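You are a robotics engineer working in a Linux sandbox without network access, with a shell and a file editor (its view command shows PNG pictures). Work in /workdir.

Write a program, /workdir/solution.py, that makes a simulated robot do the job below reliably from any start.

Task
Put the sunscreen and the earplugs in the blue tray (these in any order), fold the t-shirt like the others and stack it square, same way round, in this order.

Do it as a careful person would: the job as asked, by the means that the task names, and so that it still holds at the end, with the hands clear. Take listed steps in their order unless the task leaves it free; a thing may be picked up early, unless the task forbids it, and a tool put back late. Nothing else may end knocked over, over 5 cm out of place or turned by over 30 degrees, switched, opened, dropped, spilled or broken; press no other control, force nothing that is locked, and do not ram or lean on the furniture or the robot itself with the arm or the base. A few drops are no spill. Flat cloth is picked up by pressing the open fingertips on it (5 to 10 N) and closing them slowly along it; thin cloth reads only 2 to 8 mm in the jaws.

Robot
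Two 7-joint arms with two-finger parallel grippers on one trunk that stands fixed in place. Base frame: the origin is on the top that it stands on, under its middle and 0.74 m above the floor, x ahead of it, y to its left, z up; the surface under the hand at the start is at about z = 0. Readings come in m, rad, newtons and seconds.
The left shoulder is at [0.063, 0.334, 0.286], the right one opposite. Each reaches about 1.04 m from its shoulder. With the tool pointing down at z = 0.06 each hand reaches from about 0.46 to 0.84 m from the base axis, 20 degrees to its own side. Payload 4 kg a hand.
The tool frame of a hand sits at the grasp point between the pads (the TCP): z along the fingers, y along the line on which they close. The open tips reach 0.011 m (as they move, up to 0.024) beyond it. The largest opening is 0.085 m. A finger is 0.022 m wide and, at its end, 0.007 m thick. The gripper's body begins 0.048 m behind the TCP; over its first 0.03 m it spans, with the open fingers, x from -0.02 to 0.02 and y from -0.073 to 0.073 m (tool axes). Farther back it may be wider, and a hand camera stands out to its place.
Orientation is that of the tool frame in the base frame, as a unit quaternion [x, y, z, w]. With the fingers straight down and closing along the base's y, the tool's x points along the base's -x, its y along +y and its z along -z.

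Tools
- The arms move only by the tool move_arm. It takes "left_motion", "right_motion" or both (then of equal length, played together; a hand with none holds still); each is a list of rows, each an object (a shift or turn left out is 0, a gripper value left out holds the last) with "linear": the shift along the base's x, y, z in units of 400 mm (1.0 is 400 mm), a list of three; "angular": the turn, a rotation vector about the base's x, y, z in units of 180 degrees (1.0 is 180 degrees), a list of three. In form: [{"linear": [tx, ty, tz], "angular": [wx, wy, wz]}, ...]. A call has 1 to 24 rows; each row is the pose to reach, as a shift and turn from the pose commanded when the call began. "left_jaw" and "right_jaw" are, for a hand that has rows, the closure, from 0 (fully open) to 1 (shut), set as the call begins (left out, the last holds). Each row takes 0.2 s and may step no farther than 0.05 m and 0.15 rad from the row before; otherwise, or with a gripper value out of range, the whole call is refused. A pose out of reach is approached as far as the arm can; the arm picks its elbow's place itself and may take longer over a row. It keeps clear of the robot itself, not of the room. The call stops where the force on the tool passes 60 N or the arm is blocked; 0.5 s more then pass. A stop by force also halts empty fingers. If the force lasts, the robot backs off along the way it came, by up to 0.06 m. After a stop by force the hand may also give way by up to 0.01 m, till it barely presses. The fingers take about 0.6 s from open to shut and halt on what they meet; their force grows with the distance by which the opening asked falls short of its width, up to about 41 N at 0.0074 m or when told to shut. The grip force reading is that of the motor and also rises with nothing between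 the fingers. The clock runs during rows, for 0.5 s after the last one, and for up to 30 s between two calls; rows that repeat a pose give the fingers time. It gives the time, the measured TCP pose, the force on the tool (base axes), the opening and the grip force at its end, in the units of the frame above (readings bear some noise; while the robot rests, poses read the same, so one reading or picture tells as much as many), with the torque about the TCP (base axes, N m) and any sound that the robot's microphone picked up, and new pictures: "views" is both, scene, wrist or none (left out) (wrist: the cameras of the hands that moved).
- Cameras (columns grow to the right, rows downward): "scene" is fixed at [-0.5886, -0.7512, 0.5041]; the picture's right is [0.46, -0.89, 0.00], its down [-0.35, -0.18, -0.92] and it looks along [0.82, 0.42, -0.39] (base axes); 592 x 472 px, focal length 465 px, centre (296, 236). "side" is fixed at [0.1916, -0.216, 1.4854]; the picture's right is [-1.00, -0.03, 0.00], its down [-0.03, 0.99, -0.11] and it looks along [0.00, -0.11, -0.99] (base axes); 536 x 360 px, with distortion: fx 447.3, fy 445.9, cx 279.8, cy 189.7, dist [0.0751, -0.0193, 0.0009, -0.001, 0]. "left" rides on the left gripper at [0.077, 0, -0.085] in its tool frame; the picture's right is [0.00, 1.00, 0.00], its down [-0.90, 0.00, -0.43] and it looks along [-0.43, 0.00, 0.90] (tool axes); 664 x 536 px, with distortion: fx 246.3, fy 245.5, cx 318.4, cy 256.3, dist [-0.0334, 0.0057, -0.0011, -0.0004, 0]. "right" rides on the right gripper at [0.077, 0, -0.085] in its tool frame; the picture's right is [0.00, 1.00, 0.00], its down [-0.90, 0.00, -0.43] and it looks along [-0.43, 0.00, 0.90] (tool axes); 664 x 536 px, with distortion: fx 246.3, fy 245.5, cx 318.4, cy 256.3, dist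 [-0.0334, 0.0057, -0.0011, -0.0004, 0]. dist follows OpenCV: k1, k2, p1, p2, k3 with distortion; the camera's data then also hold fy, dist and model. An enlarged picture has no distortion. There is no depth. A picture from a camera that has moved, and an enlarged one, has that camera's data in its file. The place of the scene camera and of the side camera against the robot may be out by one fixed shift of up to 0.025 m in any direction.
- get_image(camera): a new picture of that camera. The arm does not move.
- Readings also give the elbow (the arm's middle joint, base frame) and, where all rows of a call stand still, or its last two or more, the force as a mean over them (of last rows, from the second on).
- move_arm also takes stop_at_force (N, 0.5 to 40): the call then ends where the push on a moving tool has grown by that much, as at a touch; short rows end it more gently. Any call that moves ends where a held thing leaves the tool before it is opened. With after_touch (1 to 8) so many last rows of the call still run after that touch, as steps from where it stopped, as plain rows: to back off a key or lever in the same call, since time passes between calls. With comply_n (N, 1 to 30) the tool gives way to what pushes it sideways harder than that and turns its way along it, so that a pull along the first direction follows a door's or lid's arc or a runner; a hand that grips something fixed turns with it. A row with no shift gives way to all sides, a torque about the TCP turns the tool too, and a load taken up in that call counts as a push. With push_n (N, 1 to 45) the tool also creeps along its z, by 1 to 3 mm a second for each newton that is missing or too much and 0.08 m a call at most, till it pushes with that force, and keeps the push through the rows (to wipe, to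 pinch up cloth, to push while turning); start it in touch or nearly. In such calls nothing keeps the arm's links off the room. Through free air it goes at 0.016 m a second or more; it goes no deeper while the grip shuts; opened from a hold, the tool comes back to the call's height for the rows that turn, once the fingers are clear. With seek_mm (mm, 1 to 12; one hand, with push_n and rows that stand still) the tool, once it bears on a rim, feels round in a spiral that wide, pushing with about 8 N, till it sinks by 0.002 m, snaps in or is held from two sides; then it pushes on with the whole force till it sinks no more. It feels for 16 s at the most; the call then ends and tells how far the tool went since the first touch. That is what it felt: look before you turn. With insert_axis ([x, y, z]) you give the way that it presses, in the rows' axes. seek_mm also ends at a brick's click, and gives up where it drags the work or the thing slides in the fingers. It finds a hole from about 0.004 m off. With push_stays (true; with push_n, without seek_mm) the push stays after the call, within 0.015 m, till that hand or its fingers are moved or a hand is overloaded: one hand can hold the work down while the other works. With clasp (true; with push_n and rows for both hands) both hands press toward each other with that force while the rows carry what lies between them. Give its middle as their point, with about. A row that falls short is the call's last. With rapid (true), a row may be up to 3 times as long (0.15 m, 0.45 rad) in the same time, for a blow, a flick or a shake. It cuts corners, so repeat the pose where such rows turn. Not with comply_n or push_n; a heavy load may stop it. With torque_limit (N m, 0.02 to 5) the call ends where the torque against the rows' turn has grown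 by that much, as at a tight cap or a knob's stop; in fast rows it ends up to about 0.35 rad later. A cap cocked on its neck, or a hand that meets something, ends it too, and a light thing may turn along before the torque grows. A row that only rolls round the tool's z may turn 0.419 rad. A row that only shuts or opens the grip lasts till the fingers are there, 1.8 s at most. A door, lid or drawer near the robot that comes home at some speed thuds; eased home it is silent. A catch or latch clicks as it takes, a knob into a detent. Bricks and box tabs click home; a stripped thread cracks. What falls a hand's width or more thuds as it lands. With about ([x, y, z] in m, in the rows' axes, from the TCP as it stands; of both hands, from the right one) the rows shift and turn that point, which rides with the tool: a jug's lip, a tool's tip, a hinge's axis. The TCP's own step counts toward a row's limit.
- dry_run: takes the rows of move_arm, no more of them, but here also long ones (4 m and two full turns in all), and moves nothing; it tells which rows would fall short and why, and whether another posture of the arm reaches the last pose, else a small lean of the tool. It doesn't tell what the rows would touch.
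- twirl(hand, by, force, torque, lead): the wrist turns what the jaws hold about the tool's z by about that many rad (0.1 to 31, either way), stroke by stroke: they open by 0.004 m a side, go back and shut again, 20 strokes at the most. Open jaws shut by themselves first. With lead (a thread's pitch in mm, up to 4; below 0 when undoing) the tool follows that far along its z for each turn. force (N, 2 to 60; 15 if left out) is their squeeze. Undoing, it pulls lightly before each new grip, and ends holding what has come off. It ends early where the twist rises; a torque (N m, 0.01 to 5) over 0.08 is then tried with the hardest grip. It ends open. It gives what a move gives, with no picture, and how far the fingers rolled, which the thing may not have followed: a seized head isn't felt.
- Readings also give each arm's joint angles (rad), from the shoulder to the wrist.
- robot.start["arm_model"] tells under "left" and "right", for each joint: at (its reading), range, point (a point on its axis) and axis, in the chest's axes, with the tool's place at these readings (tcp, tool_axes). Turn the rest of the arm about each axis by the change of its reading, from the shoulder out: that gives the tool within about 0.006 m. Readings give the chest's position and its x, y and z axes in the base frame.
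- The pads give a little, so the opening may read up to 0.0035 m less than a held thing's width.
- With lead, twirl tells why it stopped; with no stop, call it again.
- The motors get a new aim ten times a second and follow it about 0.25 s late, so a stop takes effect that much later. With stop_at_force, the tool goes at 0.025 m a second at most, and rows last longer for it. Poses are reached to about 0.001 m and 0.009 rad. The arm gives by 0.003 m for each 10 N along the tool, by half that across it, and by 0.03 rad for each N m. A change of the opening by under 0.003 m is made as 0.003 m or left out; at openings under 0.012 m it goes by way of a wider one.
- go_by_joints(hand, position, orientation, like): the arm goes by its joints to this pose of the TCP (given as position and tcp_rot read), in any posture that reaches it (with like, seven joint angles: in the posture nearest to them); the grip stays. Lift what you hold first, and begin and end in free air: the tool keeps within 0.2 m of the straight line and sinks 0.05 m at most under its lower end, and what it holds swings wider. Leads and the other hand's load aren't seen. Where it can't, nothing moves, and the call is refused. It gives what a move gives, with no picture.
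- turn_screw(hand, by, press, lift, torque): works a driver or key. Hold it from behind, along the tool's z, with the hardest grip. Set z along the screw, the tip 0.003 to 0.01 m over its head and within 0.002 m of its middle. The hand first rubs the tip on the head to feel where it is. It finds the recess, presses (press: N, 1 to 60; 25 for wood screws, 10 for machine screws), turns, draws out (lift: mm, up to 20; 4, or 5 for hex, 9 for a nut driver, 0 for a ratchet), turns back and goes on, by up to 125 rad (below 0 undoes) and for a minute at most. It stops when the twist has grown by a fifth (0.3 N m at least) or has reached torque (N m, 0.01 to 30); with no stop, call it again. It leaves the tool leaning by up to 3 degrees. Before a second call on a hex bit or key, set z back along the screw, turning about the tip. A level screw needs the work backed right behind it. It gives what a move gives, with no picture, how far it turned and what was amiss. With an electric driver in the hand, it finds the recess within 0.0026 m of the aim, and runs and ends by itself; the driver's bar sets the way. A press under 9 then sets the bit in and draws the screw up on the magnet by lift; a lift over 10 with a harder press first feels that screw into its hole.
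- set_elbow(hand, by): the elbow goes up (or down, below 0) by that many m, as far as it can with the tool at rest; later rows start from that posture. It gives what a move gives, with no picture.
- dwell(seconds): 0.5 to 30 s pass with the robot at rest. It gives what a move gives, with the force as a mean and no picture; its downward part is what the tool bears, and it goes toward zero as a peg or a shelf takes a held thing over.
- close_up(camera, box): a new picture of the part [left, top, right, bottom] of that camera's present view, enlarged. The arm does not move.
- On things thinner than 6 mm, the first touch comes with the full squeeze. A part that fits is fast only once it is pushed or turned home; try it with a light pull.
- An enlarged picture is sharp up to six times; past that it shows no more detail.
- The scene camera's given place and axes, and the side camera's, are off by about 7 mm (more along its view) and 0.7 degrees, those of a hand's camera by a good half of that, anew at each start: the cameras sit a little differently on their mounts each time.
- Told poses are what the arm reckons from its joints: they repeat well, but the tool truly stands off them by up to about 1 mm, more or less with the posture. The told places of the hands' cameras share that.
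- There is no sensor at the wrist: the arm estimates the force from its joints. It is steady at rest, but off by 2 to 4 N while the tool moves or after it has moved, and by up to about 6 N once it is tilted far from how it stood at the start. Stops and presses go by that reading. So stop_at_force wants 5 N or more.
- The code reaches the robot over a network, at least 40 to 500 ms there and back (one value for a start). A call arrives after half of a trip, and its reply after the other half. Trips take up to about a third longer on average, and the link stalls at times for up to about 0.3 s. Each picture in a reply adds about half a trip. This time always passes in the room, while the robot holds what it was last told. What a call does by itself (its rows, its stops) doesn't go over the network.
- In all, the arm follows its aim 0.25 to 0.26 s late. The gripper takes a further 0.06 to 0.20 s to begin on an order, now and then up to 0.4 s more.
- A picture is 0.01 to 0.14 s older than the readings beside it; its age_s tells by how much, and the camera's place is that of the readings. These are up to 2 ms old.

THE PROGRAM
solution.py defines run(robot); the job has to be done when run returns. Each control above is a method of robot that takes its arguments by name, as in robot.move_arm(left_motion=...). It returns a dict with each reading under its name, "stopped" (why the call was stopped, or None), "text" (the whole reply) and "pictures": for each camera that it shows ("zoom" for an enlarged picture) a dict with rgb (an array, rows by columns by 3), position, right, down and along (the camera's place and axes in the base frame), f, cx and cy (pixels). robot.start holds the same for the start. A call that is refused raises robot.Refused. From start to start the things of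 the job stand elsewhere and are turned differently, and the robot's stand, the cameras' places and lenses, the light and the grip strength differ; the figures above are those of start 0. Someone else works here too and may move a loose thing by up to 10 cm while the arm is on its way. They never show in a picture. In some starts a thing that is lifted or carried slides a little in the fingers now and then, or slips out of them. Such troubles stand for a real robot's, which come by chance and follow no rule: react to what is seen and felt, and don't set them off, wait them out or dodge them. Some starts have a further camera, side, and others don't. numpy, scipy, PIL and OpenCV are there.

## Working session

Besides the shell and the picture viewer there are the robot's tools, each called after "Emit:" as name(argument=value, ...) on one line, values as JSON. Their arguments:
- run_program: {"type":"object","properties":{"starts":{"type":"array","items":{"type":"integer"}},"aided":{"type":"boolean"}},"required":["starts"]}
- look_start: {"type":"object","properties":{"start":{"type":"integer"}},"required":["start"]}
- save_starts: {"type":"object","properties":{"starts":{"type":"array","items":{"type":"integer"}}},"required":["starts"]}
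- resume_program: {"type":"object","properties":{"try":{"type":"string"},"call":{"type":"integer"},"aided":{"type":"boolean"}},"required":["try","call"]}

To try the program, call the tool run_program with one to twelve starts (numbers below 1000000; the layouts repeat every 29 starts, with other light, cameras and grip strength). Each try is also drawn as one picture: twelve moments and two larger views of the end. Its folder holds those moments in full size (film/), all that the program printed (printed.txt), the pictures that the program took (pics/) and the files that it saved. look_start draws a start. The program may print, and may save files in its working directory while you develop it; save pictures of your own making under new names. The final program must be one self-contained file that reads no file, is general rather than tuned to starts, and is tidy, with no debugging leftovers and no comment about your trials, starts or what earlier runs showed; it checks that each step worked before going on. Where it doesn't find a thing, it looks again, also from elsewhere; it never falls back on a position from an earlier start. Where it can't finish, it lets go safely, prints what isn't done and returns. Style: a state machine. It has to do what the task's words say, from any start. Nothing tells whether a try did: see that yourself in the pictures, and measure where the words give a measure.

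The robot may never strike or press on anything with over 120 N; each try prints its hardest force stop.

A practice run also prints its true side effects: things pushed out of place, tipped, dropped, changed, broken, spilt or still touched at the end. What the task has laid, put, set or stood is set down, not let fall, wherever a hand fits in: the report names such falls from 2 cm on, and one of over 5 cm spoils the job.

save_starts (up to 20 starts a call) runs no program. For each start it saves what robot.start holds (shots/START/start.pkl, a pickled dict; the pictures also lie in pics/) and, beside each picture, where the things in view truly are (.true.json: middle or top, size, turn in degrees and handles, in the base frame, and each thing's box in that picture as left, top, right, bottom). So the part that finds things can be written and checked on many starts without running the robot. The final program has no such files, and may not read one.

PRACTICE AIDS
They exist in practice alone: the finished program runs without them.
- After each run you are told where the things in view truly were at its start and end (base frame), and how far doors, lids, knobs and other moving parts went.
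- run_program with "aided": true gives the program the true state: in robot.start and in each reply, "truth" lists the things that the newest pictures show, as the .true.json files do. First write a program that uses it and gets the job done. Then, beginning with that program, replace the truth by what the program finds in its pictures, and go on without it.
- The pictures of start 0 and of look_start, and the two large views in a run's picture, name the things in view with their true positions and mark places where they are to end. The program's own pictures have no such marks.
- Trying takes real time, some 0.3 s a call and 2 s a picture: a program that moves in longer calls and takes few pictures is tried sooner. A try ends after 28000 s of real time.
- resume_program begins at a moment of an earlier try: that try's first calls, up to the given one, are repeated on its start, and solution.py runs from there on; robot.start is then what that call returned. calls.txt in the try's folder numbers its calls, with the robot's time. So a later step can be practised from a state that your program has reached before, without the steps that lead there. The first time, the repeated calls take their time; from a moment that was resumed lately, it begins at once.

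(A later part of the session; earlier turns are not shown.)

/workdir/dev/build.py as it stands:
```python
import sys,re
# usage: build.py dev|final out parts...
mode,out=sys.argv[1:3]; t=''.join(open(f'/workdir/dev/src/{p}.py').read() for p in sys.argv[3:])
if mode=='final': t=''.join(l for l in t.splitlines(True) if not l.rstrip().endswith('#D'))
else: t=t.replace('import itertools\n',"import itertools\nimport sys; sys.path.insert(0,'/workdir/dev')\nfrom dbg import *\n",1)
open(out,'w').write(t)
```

Emit:
run_program(starts=[882,884,886,887,889,890,893,895,896,898], aided=true)

```text
start 882: the program ran to its end; ended at 454 s after 189 calls; force stops 0; side effects: none; picture: runs/033_start882/film.png
truly, at the start (base frame, m): sunscreen middle [0.144, 0.023, 0.056], turned -60.0 degrees; blue tray top [0.44, -0.33, 0.004], turned 90.0 degrees; earplugs middle [0.044, -0.189, 0.023], turned 64.0 degrees; orange t-shirt middle [0.406, 0.131, 0.011], its own corners (two of the hem, then the upper outer ends) [[0.639, -0.15, 0.002], [0.609, 0.327, 0.001], [0.286, 0.496, 0.009], [0.328, -0.193, 0.001]], the middle of its top edge [0.209, 0.162, 0.002], 65% lying open; blue tray middle [0.44, -0.33, 0.02], turned 90.0 degrees
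truly, at the end (base frame, m): sunscreen middle [0.386, -0.353, 0.06], turned -135.0 degrees; blue tray top [0.44, -0.33, 0.004], turned 90.0 degrees; earplugs middle [0.497, -0.329, 0.027], turned 3.0 degrees; orange t-shirt middle [0.507, 0.719, 0.053], its own corners (two of the hem, then the upper outer ends) [[0.374, 0.654, 0.045], [0.399, 0.775, 0.044], [0.424, 0.719, 0.049], [0.401, 0.703, 0.049]], the middle of its top edge [0.322, 0.699, 0.041], 29% lying open; blue tray middle [0.44, -0.33, 0.02], turned 90.0 degrees
pinch right 8.0 4.0
pinch left 5.0 4.4
held [4.4, 3.6]
strip [0.698 0.266]
pinch right 9.3 6.4
pinch left 8.0 7.2
held [7.2, 6.0]
edges [ 18 -25  12 -86]
edges [ 12 -11   6 -80]
edges [ 12  -8   6 -86]
stack (array([0.012, 0.006]), np.float64(1.5)) [0.009 0.004 0.364 0.298 0.064]
Done.

start 884: the program ran to its end; ended at 512 s after 213 calls; force stops 0; side effects: none; picture: runs/033_start884/film.png
truly, at the start (base frame, m): sunscreen middle [0.022, 0.198, 0.056], turned 144.0 degrees; blue tray top [0.44, -0.33, 0.004], turned 90.0 degrees; earplugs middle [0.014, -0.175, 0.023], turned -158.0 degrees; orange t-shirt middle [0.426, 0.123, 0.011], its own corners (two of the hem, then the upper outer ends) [[0.651, -0.163, 0.002], [0.634, 0.314, 0.001], [0.316, 0.491, 0.009], [0.34, -0.199, 0.001]], the middle of its top edge [0.23, 0.159, 0.002], 65% lying open; blue tray middle [0.44, -0.33, 0.02], turned 90.0 degrees
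truly, at the end (base frame, m): sunscreen middle [0.384, -0.354, 0.06], turned 55.0 degrees; blue tray top [0.44, -0.33, 0.004], turned 90.0 degrees; earplugs middle [0.494, -0.33, 0.027], turned 122.0 degrees; orange t-shirt middle [0.465, 0.725, 0.053], its own corners (two of the hem, then the upper outer ends) [[0.333, 0.667, 0.043], [0.343, 0.795, 0.051], [0.376, 0.736, 0.047], [0.361, 0.688, 0.059]], the middle of its top edge [0.284, 0.74, 0.041], 29% lying open; blue tray middle [0.44, -0.33, 0.02], turned 90.0 degrees
missed earplugs False 0.0851
pinch right 6.0 7.2
pinch left 5.0 6.4
held [3.5, 3.5]
strip [0.69  0.275]
pinch right 8.0 7.7
pinch left 8.3 6.7
held [6.7, 7.7]
edges [  8 -70  12 -73]
edges [  8 -68   1 -27]
edges [  9 -75   2 -29]
stack (array([0.006, 0.006]), np.float64(0.5)) [0.006 0.006 0.365 0.297 0.062]
Done.

start 886: the program ran to its end; ended at 358 s after 179 calls; force stops 0; side effects: none; picture: runs/033_start886/film.png
truly, at the start (base frame, m): sunscreen middle [0.126, -0.22, 0.056], turned -130.0 degrees; blue tray top [0.44, -0.73, 0.004], turned 90.0 degrees; earplugs middle [0.128, -0.658, 0.023], turned 103.0 degrees; orange t-shirt middle [0.412, -0.274, 0.011], its own corners (two of the hem, then the upper outer ends) [[0.642, -0.556, 0.002], [0.615, -0.079, 0.002], [0.293, 0.092, 0.009], [0.332, -0.597, 0.001]], the middle of its top edge [0.214, -0.242, 0.002], 65% lying open; blue tray middle [0.44, -0.73, 0.02], turned 90.0 degrees; folded orange t-shirt middle [0.357, 0.296, 0.029], turned 93.0 degrees; folded orange t-shirt middle [0.363, 0.302, 0.01], turned 90.0 degrees
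truly, at the end (base frame, m): sunscreen middle [0.386, -0.758, 0.06], turned 169.0 degrees; blue tray top [0.44, -0.73, 0.004], turned 90.0 degrees; earplugs middle [0.492, -0.732, 0.027], turned 163.0 degrees; orange t-shirt middle [0.383, 0.296, 0.052], its own corners (two of the hem, then the upper outer ends) [[0.254, 0.221, 0.049], [0.259, 0.332, 0.048], [0.284, 0.279, 0.044], [0.282, 0.289, 0.064]], the middle of its top edge [0.203, 0.293, 0.041], 29% lying open; folded orange t-shirt middle [0.358, 0.296, 0.029], turned 93.0 degrees; folded orange t-shirt middle [0.363, 0.302, 0.01], turned 90.0 degrees; blue tray middle [0.44, -0.73, 0.02], turned 90.0 degrees; padlock middle [0.08, -0.47, 0.008], turned -93.0 degrees
pinch left 8.2 4.6
pinch right 6.0 3.4
held [3.4, 3.4]
strip [0.695 0.274]
pinch left 9.3 6.8
pinch right 12.0 7.2
held [7.2, 7.6]
edges [ 15 -84  15 -73]
edges [  9 -48   5 -31]
edges [  9 -46   5 -27]
stack (array([0.006, 0.004]), np.float64(-0.5)) [0.006 0.002 0.369 0.299 0.062]
Done.

start 887: the program ran to its end; ended at 361 s after 178 calls; force stops 0; side effects: none; picture: runs/033_start887/film.png
truly, at the start (base frame, m): sunscreen middle [0.064, -0.125, 0.056], turned -117.0 degrees; blue tray top [0.44, -0.73, 0.004], turned 90.0 degrees; earplugs middle [0.107, -0.612, 0.023], turned -123.0 degrees; orange t-shirt middle [0.407, -0.26, 0.011], its own corners (two of the hem, then the upper outer ends) [[0.634, -0.545, 0.002], [0.614, -0.068, 0.001], [0.294, 0.107, 0.009], [0.323, -0.582, 0.001]], the middle of its top edge [0.211, -0.226, 0.002], 65% lying open; padlock middle [0.08, -0.47, 0.008], turned -93.0 degrees
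truly, at the end (base frame, m): sunscreen middle [0.385, -0.756, 0.06], turned 128.0 degrees; blue tray top [0.44, -0.73, 0.004], turned 90.0 degrees; earplugs middle [0.497, -0.731, 0.027], turned -62.0 degrees; orange t-shirt middle [0.476, 0.319, 0.053], its own corners (two of the hem, then the upper outer ends) [[0.36, 0.269, 0.046], [0.366, 0.361, 0.047], [0.378, 0.328, 0.043], [0.386, 0.327, 0.064]], the middle of its top edge [0.299, 0.32, 0.041], 29% lying open; folded orange t-shirt middle [0.45, 0.322, 0.029], turned 87.0 degrees; folded orange t-shirt middle [0.455, 0.327, 0.01], turned 85.0 degrees; blue tray middle [0.44, -0.73, 0.02], turned 90.0 degrees; padlock middle [0.08, -0.47, 0.008], turned -93.0 degrees
pinch left 7.0 3.2
pinch right 7.3 3.2
held [3.2, 3.6]
strip [0.689 0.278]
pinch left 10.5 6.4
pinch right 9.0 6.4
held [6.4, 6.4]
edges [  11 -107   14  -63]
edges [  0 -13   3   0]
edges [-1 -7  6 -1]
stack (array([ 0.01 , -0.004]), np.float64(-0.5)) [ 0.006 -0.003  0.365  0.29   0.062]
Done.

start 889: the program ran to its end; ended at 484 s after 209 calls; force stops 0; side effects: none; picture: runs/033_start889/film.png
truly, at the start (base frame, m): sunscreen middle [0.114, 0.041, 0.056], turned 114.0 degrees; blue tray top [0.44, -0.43, 0.004], turned 90.0 degrees; earplugs middle [-0.006, -0.23, 0.023], turned -112.0 degrees; orange t-shirt middle [0.413, 0.034, 0.011], its own corners (two of the hem, then the upper outer ends) [[0.65, -0.242, 0.002], [0.612, 0.234, 0.001], [0.286, 0.397, 0.009], [0.34, -0.291, 0.001]], the middle of its top edge [0.215, 0.062, 0.002], 65% lying open; blue tray middle [0.44, -0.43, 0.02], turned 90.0 degrees
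truly, at the end (base frame, m): sunscreen middle [0.385, -0.456, 0.06], turned 25.0 degrees; blue tray top [0.44, -0.43, 0.004], turned 90.0 degrees; earplugs middle [0.494, -0.429, 0.027], turned 114.0 degrees; orange t-shirt middle [0.46, 0.602, 0.052], its own corners (two of the hem, then the upper outer ends) [[0.306, 0.513, 0.051], [0.32, 0.692, 0.043], [0.357, 0.606, 0.046], [0.38, 0.582, 0.055]], the middle of its top edge [0.282, 0.606, 0.041], 29% lying open; blue tray middle [0.44, -0.43, 0.02], turned 90.0 degrees; folded orange t-shirt middle [0.442, 0.595, 0.029], turned 86.0 degrees; folded orange t-shirt middle [0.446, 0.598, 0.01], turned 84.0 degrees
pinch right 6.0 4.3
pinch left 5.0 4.0
held [4.3, 4.3]
strip [0.693 0.266]
pinch right 8.0 7.9
pinch left 8.0 6.8
held [7.2, 7.2]
edges [  26 -102   16  -73]
edges [ 15 -82   5 -61]
edges [ 10 -60   5 -58]
stack (array([0.01 , 0.006]), np.float64(2.5)) [0.007 0.002 0.363 0.297 0.066]
Done.

start 890: the program ran to its end; ended at 466 s after 211 calls; force stops 0; side effects: none; picture: runs/033_start890/film.png
truly, at the start (base frame, m): sunscreen middle [0.04, 0.106, 0.056], turned 115.0 degrees; blue tray top [0.44, -0.33, 0.004], turned 90.0 degrees; earplugs middle [0.01, -0.218, 0.023], turned -114.0 degrees; orange t-shirt middle [0.415, 0.121, 0.011], its own corners (two of the hem, then the upper outer ends) [[0.664, -0.144, 0.002], [0.604, 0.329, 0.001], [0.272, 0.478, 0.009], [0.357, -0.207, 0.001]], the middle of its top edge [0.216, 0.139, 0.002], 66% lying open; blue tray middle [0.44, -0.33, 0.02], turned 90.0 degrees
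truly, at the end (base frame, m): sunscreen middle [0.386, -0.353, 0.06], turned 25.0 degrees; blue tray top [0.44, -0.33, 0.004], turned 90.0 degrees; earplugs middle [0.495, -0.329, 0.027], turned 96.0 degrees; orange t-shirt middle [0.4, 0.736, 0.053], its own corners (two of the hem, then the upper outer ends) [[0.263, 0.641, 0.042], [0.27, 0.823, 0.043], [0.315, 0.768, 0.045], [0.302, 0.695, 0.045]], the middle of its top edge [0.214, 0.735, 0.041], 29% lying open; blue tray middle [0.44, -0.33, 0.02], turned 90.0 degrees
missed earplugs False 0.0848
pinch right 6.9 3.9
pinch left 6.1 6.7
held [3.6, 3.6]
strip [0.695 0.262]
pinch right 8.6 6.4
pinch left 8.0 6.7
held [6.4, 6.4]
edges [ 16 -54  15 -62]
edges [ 10  -7   8 -71]
edges [ 11  -8   6 -76]
stack (array([0.008, 0.008]), np.float64(1.5)) [0.006 0.003 0.368 0.299 0.064]
Done.

start 893: the program ran to its end; ended at 430 s after 189 calls; force stops 0; side effects: none; picture: runs/033_start893/film.png
truly, at the start (base frame, m): sunscreen middle [0.008, 0.213, 0.056], turned 94.0 degrees; blue tray top [0.44, -0.33, 0.004], turned 90.0 degrees; earplugs middle [0.233, -0.234, 0.023], turned 128.0 degrees; orange t-shirt middle [0.434, 0.14, 0.011], its own corners (two of the hem, then the upper outer ends) [[0.662, -0.144, 0.002], [0.64, 0.333, 0.001], [0.32, 0.507, 0.009], [0.351, -0.182, 0.001]], the middle of its top edge [0.238, 0.174, 0.002], 65% lying open; blue tray middle [0.44, -0.33, 0.02], turned 90.0 degrees
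truly, at the end (base frame, m): sunscreen middle [0.384, -0.355, 0.06], turned -11.0 degrees; blue tray top [0.44, -0.33, 0.004], turned 90.0 degrees; earplugs middle [0.494, -0.329, 0.027], turned 97.0 degrees; orange t-shirt middle [0.429, 0.716, 0.053], its own corners (two of the hem, then the upper outer ends) [[0.317, 0.598, 0.043], [0.304, 0.738, 0.052], [0.338, 0.681, 0.045], [0.328, 0.674, 0.056]], the middle of its top edge [0.25, 0.683, 0.041], 30% lying open; blue tray middle [0.44, -0.33, 0.02], turned 90.0 degrees
pinch right 6.0 4.8
pinch left 5.3 3.2
held [3.2, 3.2]
strip [0.686 0.266]
pinch right 8.8 7.2
pinch left 8.0 8.0
held [7.7, 6.7]
edges [  9 -84  19 -78]
edges [ 10 -98  13 -61]
edges [  9 -81  13 -62]
stack (array([0.006, 0.006]), np.float64(2.5)) [0.001 0.002 0.362 0.304 0.066]
Done.

start 895: the program ran to its end; ended at 376 s after 188 calls; force stops 0; side effects: none; picture: runs/033_start895/film.png
truly, at the start (base frame, m): sunscreen middle [0.072, -0.633, 0.056], turned -28.0 degrees; blue tray top [0.39, -0.78, 0.004], turned 90.0 degrees; earplugs middle [0.072, -0.723, 0.023], turned 24.0 degrees; orange t-shirt middle [0.375, -0.318, 0.011], its own corners (two of the hem, then the upper outer ends) [[0.613, -0.593, 0.002], [0.572, -0.117, 0.001], [0.246, 0.044, 0.009], [0.304, -0.644, 0.001]], the middle of its top edge [0.177, -0.292, 0.002], 65% lying open; blue tray middle [0.39, -0.78, 0.02], turned 90.0 degrees
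truly, at the end (base frame, m): sunscreen middle [0.333, -0.805, 0.06], turned 1.0 degrees; blue tray top [0.39, -0.78, 0.004], turned 90.0 degrees; earplugs middle [0.444, -0.782, 0.027], turned 99.0 degrees; orange t-shirt middle [0.36, 0.236, 0.054], its own corners (two of the hem, then the upper outer ends) [[0.234, 0.152, 0.049], [0.241, 0.259, 0.052], [0.256, 0.236, 0.05], [0.267, 0.214, 0.063]], the middle of its top edge [0.184, 0.213, 0.041], 29% lying open; folded orange t-shirt middle [0.339, 0.235, 0.029], turned 95.0 degrees; folded orange t-shirt middle [0.344, 0.241, 0.01], turned 92.0 degrees; blue tray middle [0.39, -0.78, 0.02], turned 90.0 degrees; padlock middle [0.03, -0.52, 0.008], turned -93.0 degrees
pinch left 7.4 2.0
pinch left 7.5 4.1
pinch right 5.9 5.1
held [3.7, 3.7]
strip [0.686 0.278]
pinch left 10.3 7.5
pinch right 8.0 6.5
held [8.2, 6.8]
edges [ 12 -96  28 -69]
edges [  0 -18  20 -59]
edges [  1 -22  12 -48]
stack (array([ 0.006, -0.002]), np.float64(1.5)) [ 0.002 -0.006  0.364  0.295  0.064]
Done.

start 896: the program ran to its end; ended at 371 s after 177 calls; force stops 0; side effects: none; picture: runs/033_start896/film.png
truly, at the start (base frame, m): sunscreen middle [0.118, -0.224, 0.056], turned -114.0 degrees; blue tray top [0.44, -0.68, 0.004], turned 90.0 degrees; earplugs middle [0.074, -0.638, 0.023], turned -88.0 degrees; orange t-shirt middle [0.417, -0.229, 0.011], its own corners (two of the hem, then the upper outer ends) [[0.654, -0.505, 0.002], [0.616, -0.029, 0.001], [0.29, 0.134, 0.009], [0.344, -0.554, 0.001]], the middle of its top edge [0.219, -0.201, 0.002], 66% lying open; blue tray middle [0.44, -0.68, 0.02], turned 90.0 degrees
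truly, at the end (base frame, m): sunscreen middle [0.386, -0.705, 0.06], turned 156.0 degrees; blue tray top [0.44, -0.68, 0.004], turned 90.0 degrees; earplugs middle [0.495, -0.679, 0.027], turned -13.0 degrees; orange t-shirt middle [0.382, 0.376, 0.053], its own corners (two of the hem, then the upper outer ends) [[0.237, 0.352, 0.048], [0.277, 0.439, 0.051], [0.285, 0.404, 0.061], [0.297, 0.386, 0.064]], the middle of its top edge [0.209, 0.416, 0.041], 29% lying open; folded orange t-shirt middle [0.361, 0.383, 0.029], turned 76.0 degrees; folded orange t-shirt middle [0.367, 0.388, 0.01], turned 74.0 degrees; blue tray middle [0.44, -0.68, 0.02], turned 90.0 degrees; padlock middle [0.08, -0.42, 0.008], turned -93.0 degrees
pinch left 6.0 3.6
pinch right 5.5 4.4
held [3.6, 4.4]
strip [0.69  0.278]
pinch left 9.0 7.2
pinch right 9.1 7.2
held [7.2, 7.2]
edges [ 14 -79  17 -80]
edges [ 4 -6  5  1]
edges [ 5 -4  4 -4]
stack (array([ 0.006, -0.   ]), np.float64(-1.0)) [0.005 0.001 0.368 0.293 0.058]
Done.

start 898: the program ran to its end; ended at 462 s after 189 calls; force stops 0; side effects: none; picture: runs/033_start898/film.png
truly, at the start (base frame, m): sunscreen middle [0.161, 0.175, 0.056], turned 118.0 degrees; blue tray top [0.44, -0.33, 0.004], turned 90.0 degrees; earplugs middle [0.108, -0.205, 0.023], turned -32.0 degrees; orange t-shirt middle [0.395, 0.132, 0.011], its own corners (two of the hem, then the upper outer ends) [[0.619, -0.156, 0.002], [0.604, 0.322, 0.001], [0.286, 0.5, 0.009], [0.308, -0.19, 0.001]], the middle of its top edge [0.199, 0.169, 0.002], 65% lying open; blue tray middle [0.44, -0.33, 0.02], turned 90.0 degrees
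truly, at the end (base frame, m): sunscreen middle [0.384, -0.355, 0.06], turned 43.0 degrees; blue tray top [0.44, -0.33, 0.004], turned 90.0 degrees; earplugs middle [0.494, -0.331, 0.027], turned -106.0 degrees; orange t-shirt middle [0.404, 0.71, 0.053], its own corners (two of the hem, then the upper outer ends) [[0.287, 0.639, 0.047], [0.258, 0.78, 0.045], [0.309, 0.685, 0.049], [0.304, 0.654, 0.065]], the middle of its top edge [0.224, 0.683, 0.041], 29% lying open; blue tray middle [0.44, -0.33, 0.02], turned 90.0 degrees
pinch right 6.2 4.2
pinch left 5.0 3.0
held [3.0, 4.2]
strip [0.694 0.264]
pinch right 8.0 7.2
pinch left 8.0 8.0
held [6.8, 6.8]
edges [ 19 -92  12 -77]
edges [  9 -53   3 -23]
edges [  9 -54   2 -19]
stack (array([0.01 , 0.004]), np.float64(0.5)) [0.003 0.004 0.363 0.291 0.068]
Done.
```

```bash
cd /workdir/dev; python tq.py 033 5 0.0012; grep -h "stopped\|out of reach" /workdir/runs/033*/log.txt | cut -c1-50,150-300 | head
```

```text
882 shL [-146, 146, 44] shR [-139, -135, 56] fL [194, 136, 61] fR [173, -128, 59] top 0.084 neck [-155.   -1.] 
884 shL [-150, 150, 46] shR [-142, -134, 48] fL [181, 134, 64] fR [171, -134, 72] top 0.081 neck [-155.    2.] 
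886 shL [-143, 149, 52] shR [-143, -134, 57] fL [187, 131, 51] fR [183, -145, 54] top 0.076 neck [-155.    5.] 
887 shL [-140, 142, 48] shR [-146, -132, 55] fL [184, 133, 50] fR [181, -143, 57] top 0.083 neck [-151.  -10.] 
889 shL [-147, 146, 52] shR [-137, -138, 57] fL [171, 143, 63] fR [177, -116, 66] top 0.078 neck [-160.   -2.] 
890 shL [-147, 139, 40] shR [-140, -139, 47] fL [180, 144, 54] fR [181, -121, 62] top 0.078 neck [-159.    4.] 
893 shL [-146, 155, 32] shR [-142, -139, 62] fL [184, 130, 55] fR [181, -122, 55] top 0.076 neck [-160.   -1.] 
895 shL [-144, 140, 45] shR [-137, -143, 54] fL [174, 138, 51] fR [172, -136, 59] top 0.083 neck [-156.   -8.] 
896 shL [-142, 146, 54] shR [-148, -135, 59] fL [176, 141, 53] fR [175, -140, 69] top 0.082 neck [-155.   -5.] 
898 shL [-138, 142, 43] shR [-143, -132, 64] fL [191, 123, 54] fR [172, -141, 65] top 0.082 neck [-156.   -1.] 
[29 t=87.0 w=206] | l [0.4, 0.66, 0.35] F[-0.7, 0.and): the force on the tool changed by as much as was asked; the commanded pose now lies on the row's line, as far along as the tool got stopped in row
[60 t=171.9 w=422] | l [0.4, 0.66, 0.35] F[-0.8, -hand): the force on the tool changed by as much as was asked; the commanded pose now lies on the row's line, as far along as the tool got stopped in ro
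[142 t=359.5 w=2846] | l [0.557, 0.712, 0.267] F[-ch, approached as far as the arm can: row 5 (row 5: joint 6 at its end (1 is at the shoulder); short by 0.007 m and 0.0 rad)
[29 t=94.2 w=253] | l [0.4, 0.66, 0.35] F[-0.9, 0.nd): the force on the tool changed by as much as was asked; the commanded pose now lies on the row's line, as far along as the tool got stopped in row 
[82 t=234.4 w=553] | l [0.4, 0.66, 0.35] F[-1.6, -nd): the force on the tool changed by as much as was asked; the commanded pose now lies on the row's line, as far along as the tool got stopped in row 
[29 t=83.3 w=231] | l [0.4, 0.66, 0.35] F[1.1, -0.): the force on the tool changed by as much as was asked; the commanded pose now lies on the row's line, as far along as the tool got stopped in row 2 
[60 t=155.9 w=425] | l [0.4, 0.66, 0.35] F[1.2, -2d): the force on the tool changed by as much as was asked; the commanded pose now lies on the row's line, as far along as the tool got stopped in row 1
[29 t=85.8 w=236] | l [0.4, 0.66, 0.35] F[0.8, -1.d): the force on the tool changed by as much as was asked; the commanded pose now lies on the row's line, as far along as the tool got stopped in row 2
[60 t=157.8 w=437] | l [0.4, 0.66, 0.35] F[0.8, -1): the force on the tool changed by as much as was asked; the commanded pose now lies on the row's line, as far along as the tool got stopped in row 1 
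[43 t=132.5 w=311] | l [0.401, 0.66, 0.35] F[0.2,  hand): the force on the tool changed by as much as was asked; the commanded pose now lies on the row's line, as far along as the tool got stopped in r
```

View /workdir/dev/o.png

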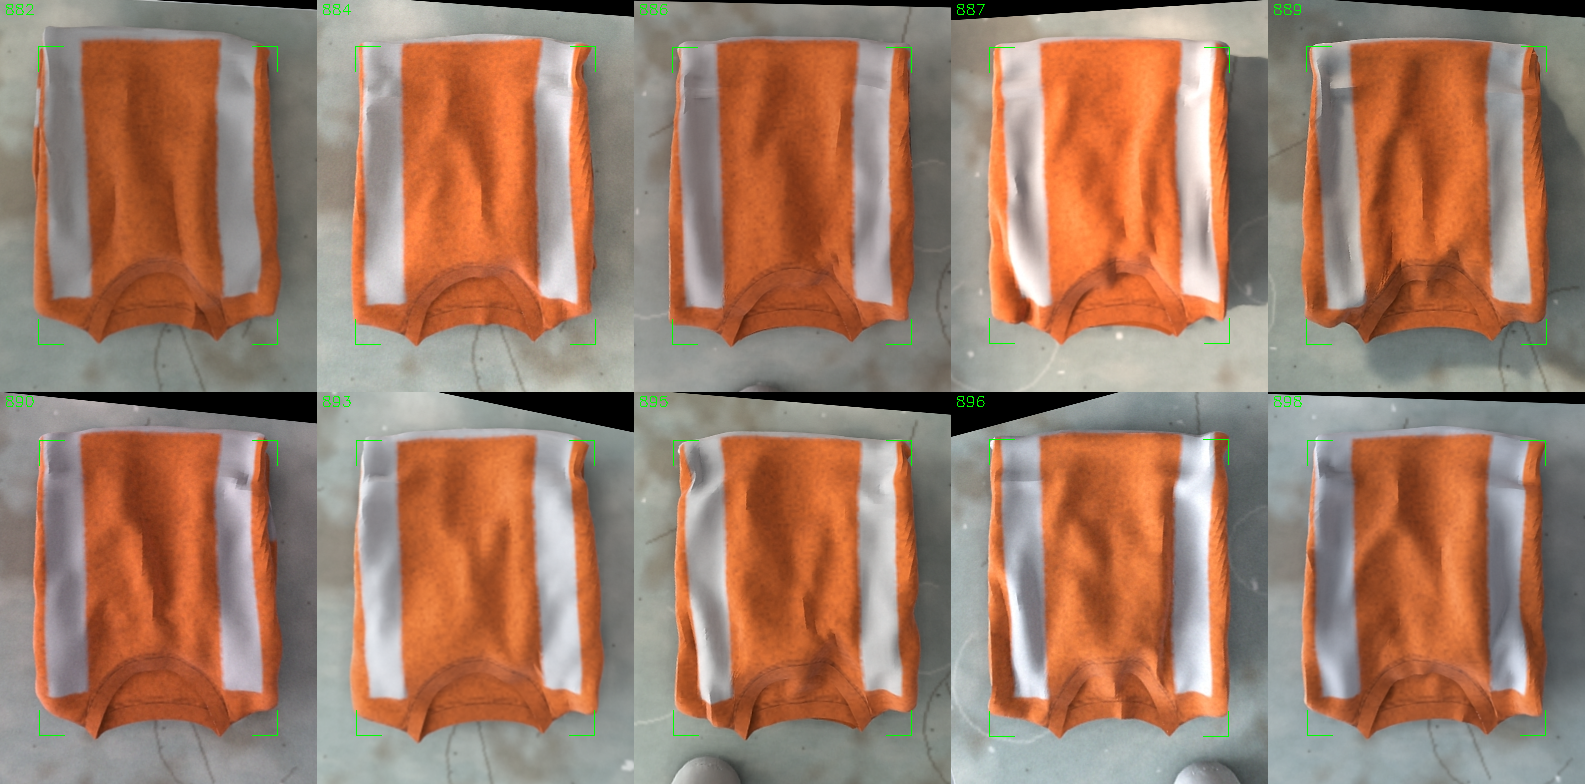

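```bash
cd /workdir/dev; python build.py final final.py a_base b_see c_plan d_job; python lint.py final.py | grep -v "methods \[\]"; cp final.py ../solution.py; cp -r src src_034; cp final.py final_034.py; ls /workdir/runs | grep -c start30[2-9][0-9]; grep -n "#" final.py | grep -v -- "-----"
```

```text
unused globals ['run']
unused attrs set()
long []
1246 lines ["        print('Trouble: %s.' % why)", "            print('Trouble: %s.' % refusal)", "        print('Not done: %s.' % '; '.join(undone) if undone else 'Done.')"]
0
781:# Places to look from, for the left hand and the right one: x, y, z, yaw.
794:# The shirt's right fold line: how far from the hem's corner, how far from the middle, how long between the hands.
796:# Laying the hanging shirt in a zigzag: how far the hands are short of where they let go, and their height.
799:# The cross fold: how far from the collar, how far apart the hands take it, and how much they stretch it.
801:# Laying the doubled shirt on the pile: how far the hands are short of the pile's end, and how high over it.
803:# How much nearer to the collar a hand pinches when it is the far one, so that the two halves hang in line.
805:# Pinches that are tilted inward by this many degrees keep the hanging sides from unrolling.
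807:# The largest y of the pile at which both hands reach over it.
809:# Rounds of tucking: what overhang calls for it, and how far the fingers go in, since the cloth springs back.
811:# The least opening of jaws that hold a pinch of the spread shirt, and of the shirt with a side folded under it.
927:            # Jaws that have closed further hold the thing higher up, so it hangs lower.
1002:            # Make room for the other arm.
1107:        # Sliding the pile may rumple the hem, so the earlier measure is the better one unless the strip has moved.
```

Emit:
run_program(starts=[3028,3029,3030,3031,3032,3033,3034,3035,3036,3037,3038,3039])

```text
start 3028: the program ran to its end; ended at 418 s after 191 calls; force stops 0; side effects: none; picture: runs/034_start3028/film.png
truly, at the start (base frame, m): sunscreen middle [0.144, 0.023, 0.056], turned -60.0 degrees; blue tray top [0.44, -0.33, 0.004], turned 90.0 degrees; earplugs middle [0.044, -0.189, 0.023], turned 64.0 degrees; orange t-shirt middle [0.406, 0.131, 0.011], its own corners (two of the hem, then the upper outer ends) [[0.639, -0.15, 0.002], [0.609, 0.327, 0.001], [0.286, 0.496, 0.009], [0.328, -0.193, 0.001]], the middle of its top edge [0.209, 0.162, 0.002], 65% lying open; blue tray middle [0.44, -0.33, 0.02], turned 90.0 degrees
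truly, at the end (base frame, m): sunscreen middle [0.384, -0.354, 0.06], turned -135.0 degrees; blue tray top [0.44, -0.33, 0.004], turned 90.0 degrees; earplugs middle [0.49, -0.327, 0.027], turned 19.0 degrees; orange t-shirt middle [0.503, 0.709, 0.051], its own corners (two of the hem, then the upper outer ends) [[0.382, 0.626, 0.048], [0.359, 0.768, 0.044], [0.416, 0.68, 0.046], [0.394, 0.7, 0.052]], the middle of its top edge [0.32, 0.704, 0.041], 29% lying open; blue tray middle [0.44, -0.33, 0.02], turned 90.0 degrees
Done.

start 3029: the program ran to its end; ended at 594 s after 249 calls; force stops 0; side effects: none; picture: runs/034_start3029/film.png
truly, at the start (base frame, m): sunscreen middle [0.097, 0.027, 0.056], turned 166.0 degrees; blue tray top [0.44, -0.33, 0.004], turned 90.0 degrees; earplugs middle [0.071, -0.159, 0.023], turned -175.0 degrees; orange t-shirt middle [0.433, 0.145, 0.011], its own corners (two of the hem, then the upper outer ends) [[0.667, -0.133, 0.002], [0.634, 0.343, 0.001], [0.31, 0.51, 0.009], [0.357, -0.179, 0.001]], the middle of its top edge [0.235, 0.175, 0.002], 66% lying open; blue tray middle [0.44, -0.33, 0.02], turned 90.0 degrees
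truly, at the end (base frame, m): sunscreen middle [0.386, -0.354, 0.06], turned 91.0 degrees; blue tray top [0.44, -0.33, 0.004], turned 90.0 degrees; earplugs middle [0.493, -0.329, 0.028], turned 52.0 degrees; orange t-shirt middle [0.486, 0.737, 0.053], its own corners (two of the hem, then the upper outer ends) [[0.361, 0.64, 0.043], [0.35, 0.808, 0.042], [0.389, 0.727, 0.045], [0.384, 0.707, 0.053]], the middle of its top edge [0.304, 0.724, 0.041], 29% lying open; blue tray middle [0.44, -0.33, 0.02], turned 90.0 degrees
Trouble: a move ended early: stopped in row 1 (right hand): the held thing left the tool; the commanded pose is now the measured one.
Trouble: no way to bring the earplugs to the tray.
Done.

start 3030: the program ran to its end; ended at 412 s after 186 calls; force stops 0; side effects: none; picture: runs/034_start3030/film.png
truly, at the start (base frame, m): sunscreen middle [0.022, 0.198, 0.056], turned 144.0 degrees; blue tray top [0.44, -0.33, 0.004], turned 90.0 degrees; earplugs middle [0.014, -0.175, 0.023], turned -158.0 degrees; orange t-shirt middle [0.426, 0.123, 0.011], its own corners (two of the hem, then the upper outer ends) [[0.651, -0.163, 0.002], [0.634, 0.314, 0.001], [0.316, 0.491, 0.009], [0.34, -0.198, 0.001]], the middle of its top edge [0.23, 0.159, 0.002], 65% lying open; blue tray middle [0.44, -0.33, 0.02], turned 90.0 degrees
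truly, at the end (base frame, m): sunscreen middle [0.385, -0.354, 0.06], turned 54.0 degrees; blue tray top [0.44, -0.33, 0.004], turned 90.0 degrees; earplugs middle [0.495, -0.327, 0.027], turned 52.0 degrees; orange t-shirt middle [0.449, 0.739, 0.053], its own corners (two of the hem, then the upper outer ends) [[0.334, 0.673, 0.043], [0.34, 0.792, 0.043], [0.35, 0.734, 0.043], [0.361, 0.706, 0.05]], the middle of its top edge [0.262, 0.721, 0.041], 29% lying open; blue tray middle [0.44, -0.33, 0.02], turned 90.0 degrees
Done.

start 3031: the program ran to its end; ended at 402 s after 185 calls; force stops 0; side effects: none; picture: runs/034_start3031/film.png
truly, at the start (base frame, m): sunscreen middle [0.043, 0.127, 0.056], turned 85.0 degrees; blue tray top [0.44, -0.33, 0.004], turned 90.0 degrees; earplugs middle [0.048, -0.188, 0.023], turned 159.0 degrees; orange t-shirt middle [0.401, 0.122, 0.011], its own corners (two of the hem, then the upper outer ends) [[0.631, -0.16, 0.002], [0.604, 0.317, 0.001], [0.282, 0.488, 0.009], [0.321, -0.201, 0.001]], the middle of its top edge [0.203, 0.154, 0.002], 65% lying open; blue tray middle [0.44, -0.33, 0.02], turned 90.0 degrees
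truly, at the end (base frame, m): sunscreen middle [0.384, -0.354, 0.06], turned -5.0 degrees; blue tray top [0.44, -0.33, 0.004], turned 90.0 degrees; earplugs middle [0.495, -0.328, 0.027], turned 99.0 degrees; orange t-shirt middle [0.422, 0.721, 0.053], its own corners (two of the hem, then the upper outer ends) [[0.297, 0.661, 0.046], [0.31, 0.787, 0.044], [0.318, 0.716, 0.043], [0.349, 0.709, 0.049]], the middle of its top edge [0.232, 0.708, 0.041], 29% lying open; blue tray middle [0.44, -0.33, 0.02], turned 90.0 degrees
Done.

start 3032: the program ran to its end; ended at 401 s after 183 calls; force stops 0; side effects: none; picture: runs/034_start3032/film.png
truly, at the start (base frame, m): sunscreen middle [0.126, -0.22, 0.056], turned -130.0 degrees; blue tray top [0.44, -0.73, 0.004], turned 90.0 degrees; earplugs middle [0.128, -0.658, 0.023], turned 103.0 degrees; orange t-shirt middle [0.412, -0.274, 0.011], its own corners (two of the hem, then the upper outer ends) [[0.642, -0.556, 0.002], [0.615, -0.079, 0.002], [0.293, 0.092, 0.009], [0.332, -0.597, 0.001]], the middle of its top edge [0.214, -0.242, 0.002], 65% lying open; folded orange t-shirt middle [0.357, 0.296, 0.029], turned 93.0 degrees; padlock middle [0.08, -0.47, 0.008], turned -93.0 degrees; folded orange t-shirt middle [0.363, 0.302, 0.01], turned 90.0 degrees
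truly, at the end (base frame, m): sunscreen middle [0.383, -0.758, 0.06], turned 171.0 degrees; blue tray top [0.44, -0.73, 0.004], turned 90.0 degrees; earplugs middle [0.494, -0.731, 0.027], turned 163.0 degrees; orange t-shirt middle [0.38, 0.293, 0.052], its own corners (two of the hem, then the upper outer ends) [[0.255, 0.232, 0.051], [0.263, 0.329, 0.057], [0.269, 0.29, 0.063], [0.278, 0.283, 0.056]], the middle of its top edge [0.201, 0.292, 0.041], 29% lying open; folded orange t-shirt middle [0.358, 0.296, 0.029], turned 93.0 degrees; folded orange t-shirt middle [0.363, 0.302, 0.01], turned 90.0 degrees; blue tray middle [0.44, -0.73, 0.02], turned 90.0 degrees; padlock middle [0.08, -0.47, 0.008], turned -93.0 degrees
Done.

start 3033: the program ran to its end; ended at 365 s after 181 calls; force stops 0; side effects: none; picture: runs/034_start3033/film.png
truly, at the start (base frame, m): sunscreen middle [0.064, -0.125, 0.056], turned -117.0 degrees; blue tray top [0.44, -0.73, 0.004], turned 90.0 degrees; earplugs middle [0.107, -0.612, 0.023], turned -123.0 degrees; orange t-shirt middle [0.407, -0.26, 0.011], its own corners (two of the hem, then the upper outer ends) [[0.634, -0.545, 0.002], [0.614, -0.068, 0.001], [0.294, 0.107, 0.009], [0.323, -0.582, 0.001]], the middle of its top edge [0.211, -0.226, 0.002], 65% lying open; folded orange t-shirt middle [0.449, 0.322, 0.029], turned 87.0 degrees; padlock middle [0.08, -0.47, 0.008], turned -93.0 degrees
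truly, at the end (base frame, m): sunscreen middle [0.387, -0.756, 0.06], turned 123.0 degrees; blue tray top [0.44, -0.73, 0.004], turned 90.0 degrees; earplugs middle [0.496, -0.729, 0.027], turned -62.0 degrees; orange t-shirt middle [0.473, 0.319, 0.053], its own corners (two of the hem, then the upper outer ends) [[0.33, 0.27, 0.044], [0.361, 0.38, 0.054], [0.376, 0.331, 0.057], [0.39, 0.313, 0.044]], the middle of its top edge [0.295, 0.328, 0.041], 30% lying open; folded orange t-shirt middle [0.45, 0.322, 0.029], turned 87.0 degrees; folded orange t-shirt middle [0.455, 0.327, 0.01], turned 85.0 degrees; blue tray middle [0.44, -0.73, 0.02], turned 90.0 degrees; padlock middle [0.08, -0.47, 0.008], turned -93.0 degrees
Done.

start 3034: the program ran to its end; ended at 408 s after 185 calls; force stops 0; side effects: none; picture: runs/034_start3034/film.png
truly, at the start (base frame, m): sunscreen middle [0.153, 0.155, 0.056], turned 80.0 degrees; blue tray top [0.44, -0.33, 0.004], turned 90.0 degrees; earplugs middle [0.081, 0.061, 0.023], turned -14.0 degrees; orange t-shirt middle [0.404, 0.13, 0.011], its own corners (two of the hem, then the upper outer ends) [[0.638, -0.149, 0.002], [0.606, 0.328, 0.001], [0.282, 0.495, 0.009], [0.328, -0.194, 0.001]], the middle of its top edge [0.207, 0.16, 0.002], 65% lying open; blue tray middle [0.44, -0.33, 0.02], turned 90.0 degrees
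truly, at the end (base frame, m): sunscreen middle [0.385, -0.354, 0.06], turned 5.0 degrees; blue tray top [0.44, -0.33, 0.004], turned 90.0 degrees; earplugs middle [0.494, -0.329, 0.027], turned -89.0 degrees; orange t-shirt middle [0.426, 0.715, 0.053], its own corners (two of the hem, then the upper outer ends) [[0.306, 0.655, 0.053], [0.304, 0.785, 0.043], [0.325, 0.735, 0.056], [0.331, 0.717, 0.053]], the middle of its top edge [0.243, 0.733, 0.041], 30% lying open; blue tray middle [0.44, -0.33, 0.02], turned 90.0 degrees
Done.

start 3035: the program ran to its end; ended at 452 s after 200 calls; force stops 0; side effects: none; picture: runs/034_start3035/film.png
truly, at the start (base frame, m): sunscreen middle [0.114, 0.041, 0.056], turned 114.0 degrees; blue tray top [0.44, -0.43, 0.004], turned 90.0 degrees; earplugs middle [-0.006, -0.23, 0.023], turned -112.0 degrees; orange t-shirt middle [0.413, 0.034, 0.011], its own corners (two of the hem, then the upper outer ends) [[0.65, -0.242, 0.002], [0.612, 0.234, 0.001], [0.286, 0.397, 0.009], [0.34, -0.291, 0.001]], the middle of its top edge [0.215, 0.062, 0.002], 65% lying open; blue tray middle [0.44, -0.43, 0.02], turned 90.0 degrees
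truly, at the end (base frame, m): sunscreen middle [0.385, -0.459, 0.06], turned 24.0 degrees; blue tray top [0.44, -0.43, 0.004], turned 90.0 degrees; earplugs middle [0.493, -0.43, 0.027], turned 116.0 degrees; orange t-shirt middle [0.461, 0.596, 0.052], its own corners (two of the hem, then the upper outer ends) [[0.319, 0.526, 0.044], [0.334, 0.663, 0.043], [0.364, 0.59, 0.045], [0.365, 0.579, 0.067]], the middle of its top edge [0.281, 0.601, 0.041], 29% lying open; blue tray middle [0.44, -0.43, 0.02], turned 90.0 degrees; folded orange t-shirt middle [0.443, 0.592, 0.029], turned 87.0 degrees; folded orange t-shirt middle [0.447, 0.594, 0.01], turned 85.0 degrees
Done.

start 3036: the program ran to its end; ended at 428 s after 178 calls; force stops 0; side effects: none; picture: runs/034_start3036/film.png
truly, at the start (base frame, m): sunscreen middle [0.04, 0.106, 0.056], turned 115.0 degrees; blue tray top [0.44, -0.33, 0.004], turned 90.0 degrees; earplugs middle [0.01, -0.218, 0.023], turned -114.0 degrees; orange t-shirt middle [0.415, 0.121, 0.011], its own corners (two of the hem, then the upper outer ends) [[0.664, -0.144, 0.002], [0.604, 0.329, 0.001], [0.272, 0.478, 0.009], [0.357, -0.207, 0.001]], the middle of its top edge [0.216, 0.139, 0.002], 66% lying open; blue tray middle [0.44, -0.33, 0.02], turned 90.0 degrees; padlock middle [0.08, -0.07, 0.008], turned -93.0 degrees
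truly, at the end (base frame, m): sunscreen middle [0.386, -0.353, 0.06], turned 24.0 degrees; blue tray top [0.44, -0.33, 0.004], turned 90.0 degrees; earplugs middle [0.496, -0.329, 0.027], turned 96.0 degrees; orange t-shirt middle [0.409, 0.728, 0.053], its own corners (two of the hem, then the upper outer ends) [[0.273, 0.642, 0.044], [0.287, 0.776, 0.044], [0.324, 0.736, 0.053], [0.302, 0.707, 0.051]], the middle of its top edge [0.225, 0.734, 0.041], 29% lying open; blue tray middle [0.44, -0.33, 0.02], turned 90.0 degrees
Done.

start 3037: the program ran to its end; ended at 400 s after 185 calls; force stops 0; side effects: none; picture: runs/034_start3037/film.png
truly, at the start (base frame, m): sunscreen middle [0.046, 0.141, 0.056], turned -161.0 degrees; blue tray top [0.44, -0.33, 0.004], turned 90.0 degrees; earplugs middle [0.191, -0.084, 0.023], turned 29.0 degrees; orange t-shirt middle [0.43, 0.137, 0.011], its own corners (two of the hem, then the upper outer ends) [[0.659, -0.146, 0.002], [0.635, 0.331, 0.001], [0.315, 0.504, 0.009], [0.348, -0.185, 0.001]], the middle of its top edge [0.233, 0.171, 0.002], 65% lying open; blue tray middle [0.44, -0.33, 0.02], turned 90.0 degrees
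truly, at the end (base frame, m): sunscreen middle [0.384, -0.353, 0.06], turned 109.0 degrees; blue tray top [0.44, -0.33, 0.004], turned 90.0 degrees; earplugs middle [0.497, -0.326, 0.027], turned -30.0 degrees; orange t-shirt middle [0.411, 0.74, 0.052], its own corners (two of the hem, then the upper outer ends) [[0.293, 0.639, 0.045], [0.275, 0.805, 0.047], [0.309, 0.713, 0.045], [0.324, 0.694, 0.046]], the middle of its top edge [0.231, 0.691, 0.041], 30% lying open; blue tray middle [0.44, -0.33, 0.02], turned 90.0 degrees
Done.

start 3038: the program ran to its end; ended at 411 s after 190 calls; force stops 0; side effects: none; picture: runs/034_start3038/film.png
truly, at the start (base frame, m): sunscreen middle [0.168, 0.048, 0.056], turned 58.0 degrees; blue tray top [0.44, -0.33, 0.004], turned 90.0 degrees; earplugs middle [0.092, -0.216, 0.023], turned 7.0 degrees; orange t-shirt middle [0.384, 0.135, 0.011], its own corners (two of the hem, then the upper outer ends) [[0.628, -0.135, 0.002], [0.577, 0.34, 0.001], [0.248, 0.494, 0.009], [0.32, -0.192, 0.001]], the middle of its top edge [0.185, 0.157, 0.002], 65% lying open; blue tray middle [0.44, -0.33, 0.02], turned 90.0 degrees
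truly, at the end (base frame, m): sunscreen middle [0.386, -0.352, 0.06], turned -17.0 degrees; blue tray top [0.44, -0.33, 0.004], turned 90.0 degrees; earplugs middle [0.495, -0.326, 0.027], turned -68.0 degrees; orange t-shirt middle [0.41, 0.723, 0.054], its own corners (two of the hem, then the upper outer ends) [[0.304, 0.649, 0.055], [0.296, 0.784, 0.045], [0.285, 0.713, 0.042], [0.314, 0.683, 0.054]], the middle of its top edge [0.219, 0.704, 0.041], 29% lying open; blue tray middle [0.44, -0.33, 0.02], turned 90.0 degrees
Done.

start 3039: the program ran to its end; ended at 399 s after 186 calls; force stops 0; side effects: none; picture: runs/034_start3039/film.png
truly, at the start (base frame, m): sunscreen middle [0.008, 0.213, 0.056], turned 94.0 degrees; blue tray top [0.44, -0.33, 0.004], turned 90.0 degrees; earplugs middle [0.233, -0.234, 0.023], turned 128.0 degrees; orange t-shirt middle [0.434, 0.14, 0.011], its own corners (two of the hem, then the upper outer ends) [[0.662, -0.144, 0.002], [0.64, 0.333, 0.001], [0.32, 0.507, 0.009], [0.351, -0.182, 0.001]], the middle of its top edge [0.238, 0.174, 0.002], 65% lying open; blue tray middle [0.44, -0.33, 0.02], turned 90.0 degrees
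truly, at the end (base frame, m): sunscreen middle [0.388, -0.35, 0.06], turned -11.0 degrees; blue tray top [0.44, -0.33, 0.004], turned 90.0 degrees; earplugs middle [0.497, -0.327, 0.027], turned 98.0 degrees; orange t-shirt middle [0.435, 0.73, 0.053], its own corners (two of the hem, then the upper outer ends) [[0.339, 0.617, 0.049], [0.286, 0.759, 0.043], [0.356, 0.72, 0.046], [0.343, 0.665, 0.061]], the middle of its top edge [0.246, 0.697, 0.041], 29% lying open; blue tray middle [0.44, -0.33, 0.02], turned 90.0 degrees
Done.
```

```bash
cd /workdir/dev; cmp final_034.py ../solution.py && echo same; python fv.py 034 4 0.0012 last | cut -c1-150; cat /workdir/runs/034_start3029/printed.txt
```

```text
same
3028 pile [0.355 0.286] stack [0.366 0.296] over [6, 10] collar end 2 top 0.034 pattern off [8. 6.] 2.0 home 3mm -2deg
3029 pile [0.354 0.286] stack [0.364 0.299] over [8, 6] collar end -1 top 0.036 pattern off [10.  6.] 1.5 home 12mm -8deg
3030 pile [0.354 0.284] stack [0.365 0.296] over [9, 7] collar end 10 top 0.034 pattern off [4. 4.] 2.0 home 4mm 0deg
3031 pile [0.355 0.286] stack [0.369 0.3  ] over [10, 6] collar end 8 top 0.036 pattern off [6. 2.] 1.5 home 4mm 2deg
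3032 pile [0.356 0.286] stack [0.368 0.298] over [4, 10] collar end 1 top 0.034 pattern off [ 6. -2.] -0.5 home 0mm 0deg
3033 pile [0.355 0.286] stack [0.367 0.303] over [11, 19] collar end -1 top 0.036 pattern off [10. -0.] -1.5 home 0mm 0deg
3034 pile [0.353 0.285] stack [0.362 0.299] over [9, 10] collar end 5 top 0.036 pattern off [6. 6.] 1.5 home 2mm 2deg
3035 pile [0.354 0.285] stack [0.363 0.296] over [8, 3] collar end 3 top 0.036 pattern off [10.  6.] 2.0 home 8mm 1deg
3036 pile [0.357 0.286] stack [0.368 0.294] over [1, 9] collar end 0 top 0.036 pattern off [12.  6.] 2.0 home 4mm -0deg
3037 pile [0.354 0.285] stack [0.364 0.298] over [9, 5] collar end 7 top 0.036 pattern off [4. 2.] 1.0 home 6mm -2deg
3038 pile [0.356 0.287] stack [0.37  0.291] over [8, 2] collar end 7 top 0.036 pattern off [6. 2.] 0.5 home 3mm 0deg
3039 pile [0.354 0.285] stack [0.366 0.288] over [8, -2] collar end 0 top 0.034 pattern off [10. 12.] 1.0 home 2mm -0deg
Trouble: a move ended early: stopped in row 1 (right hand): the held thing left the tool; the commanded pose is now the measured one.
Trouble: no way to bring the earplugs to the tray.
Done.
```

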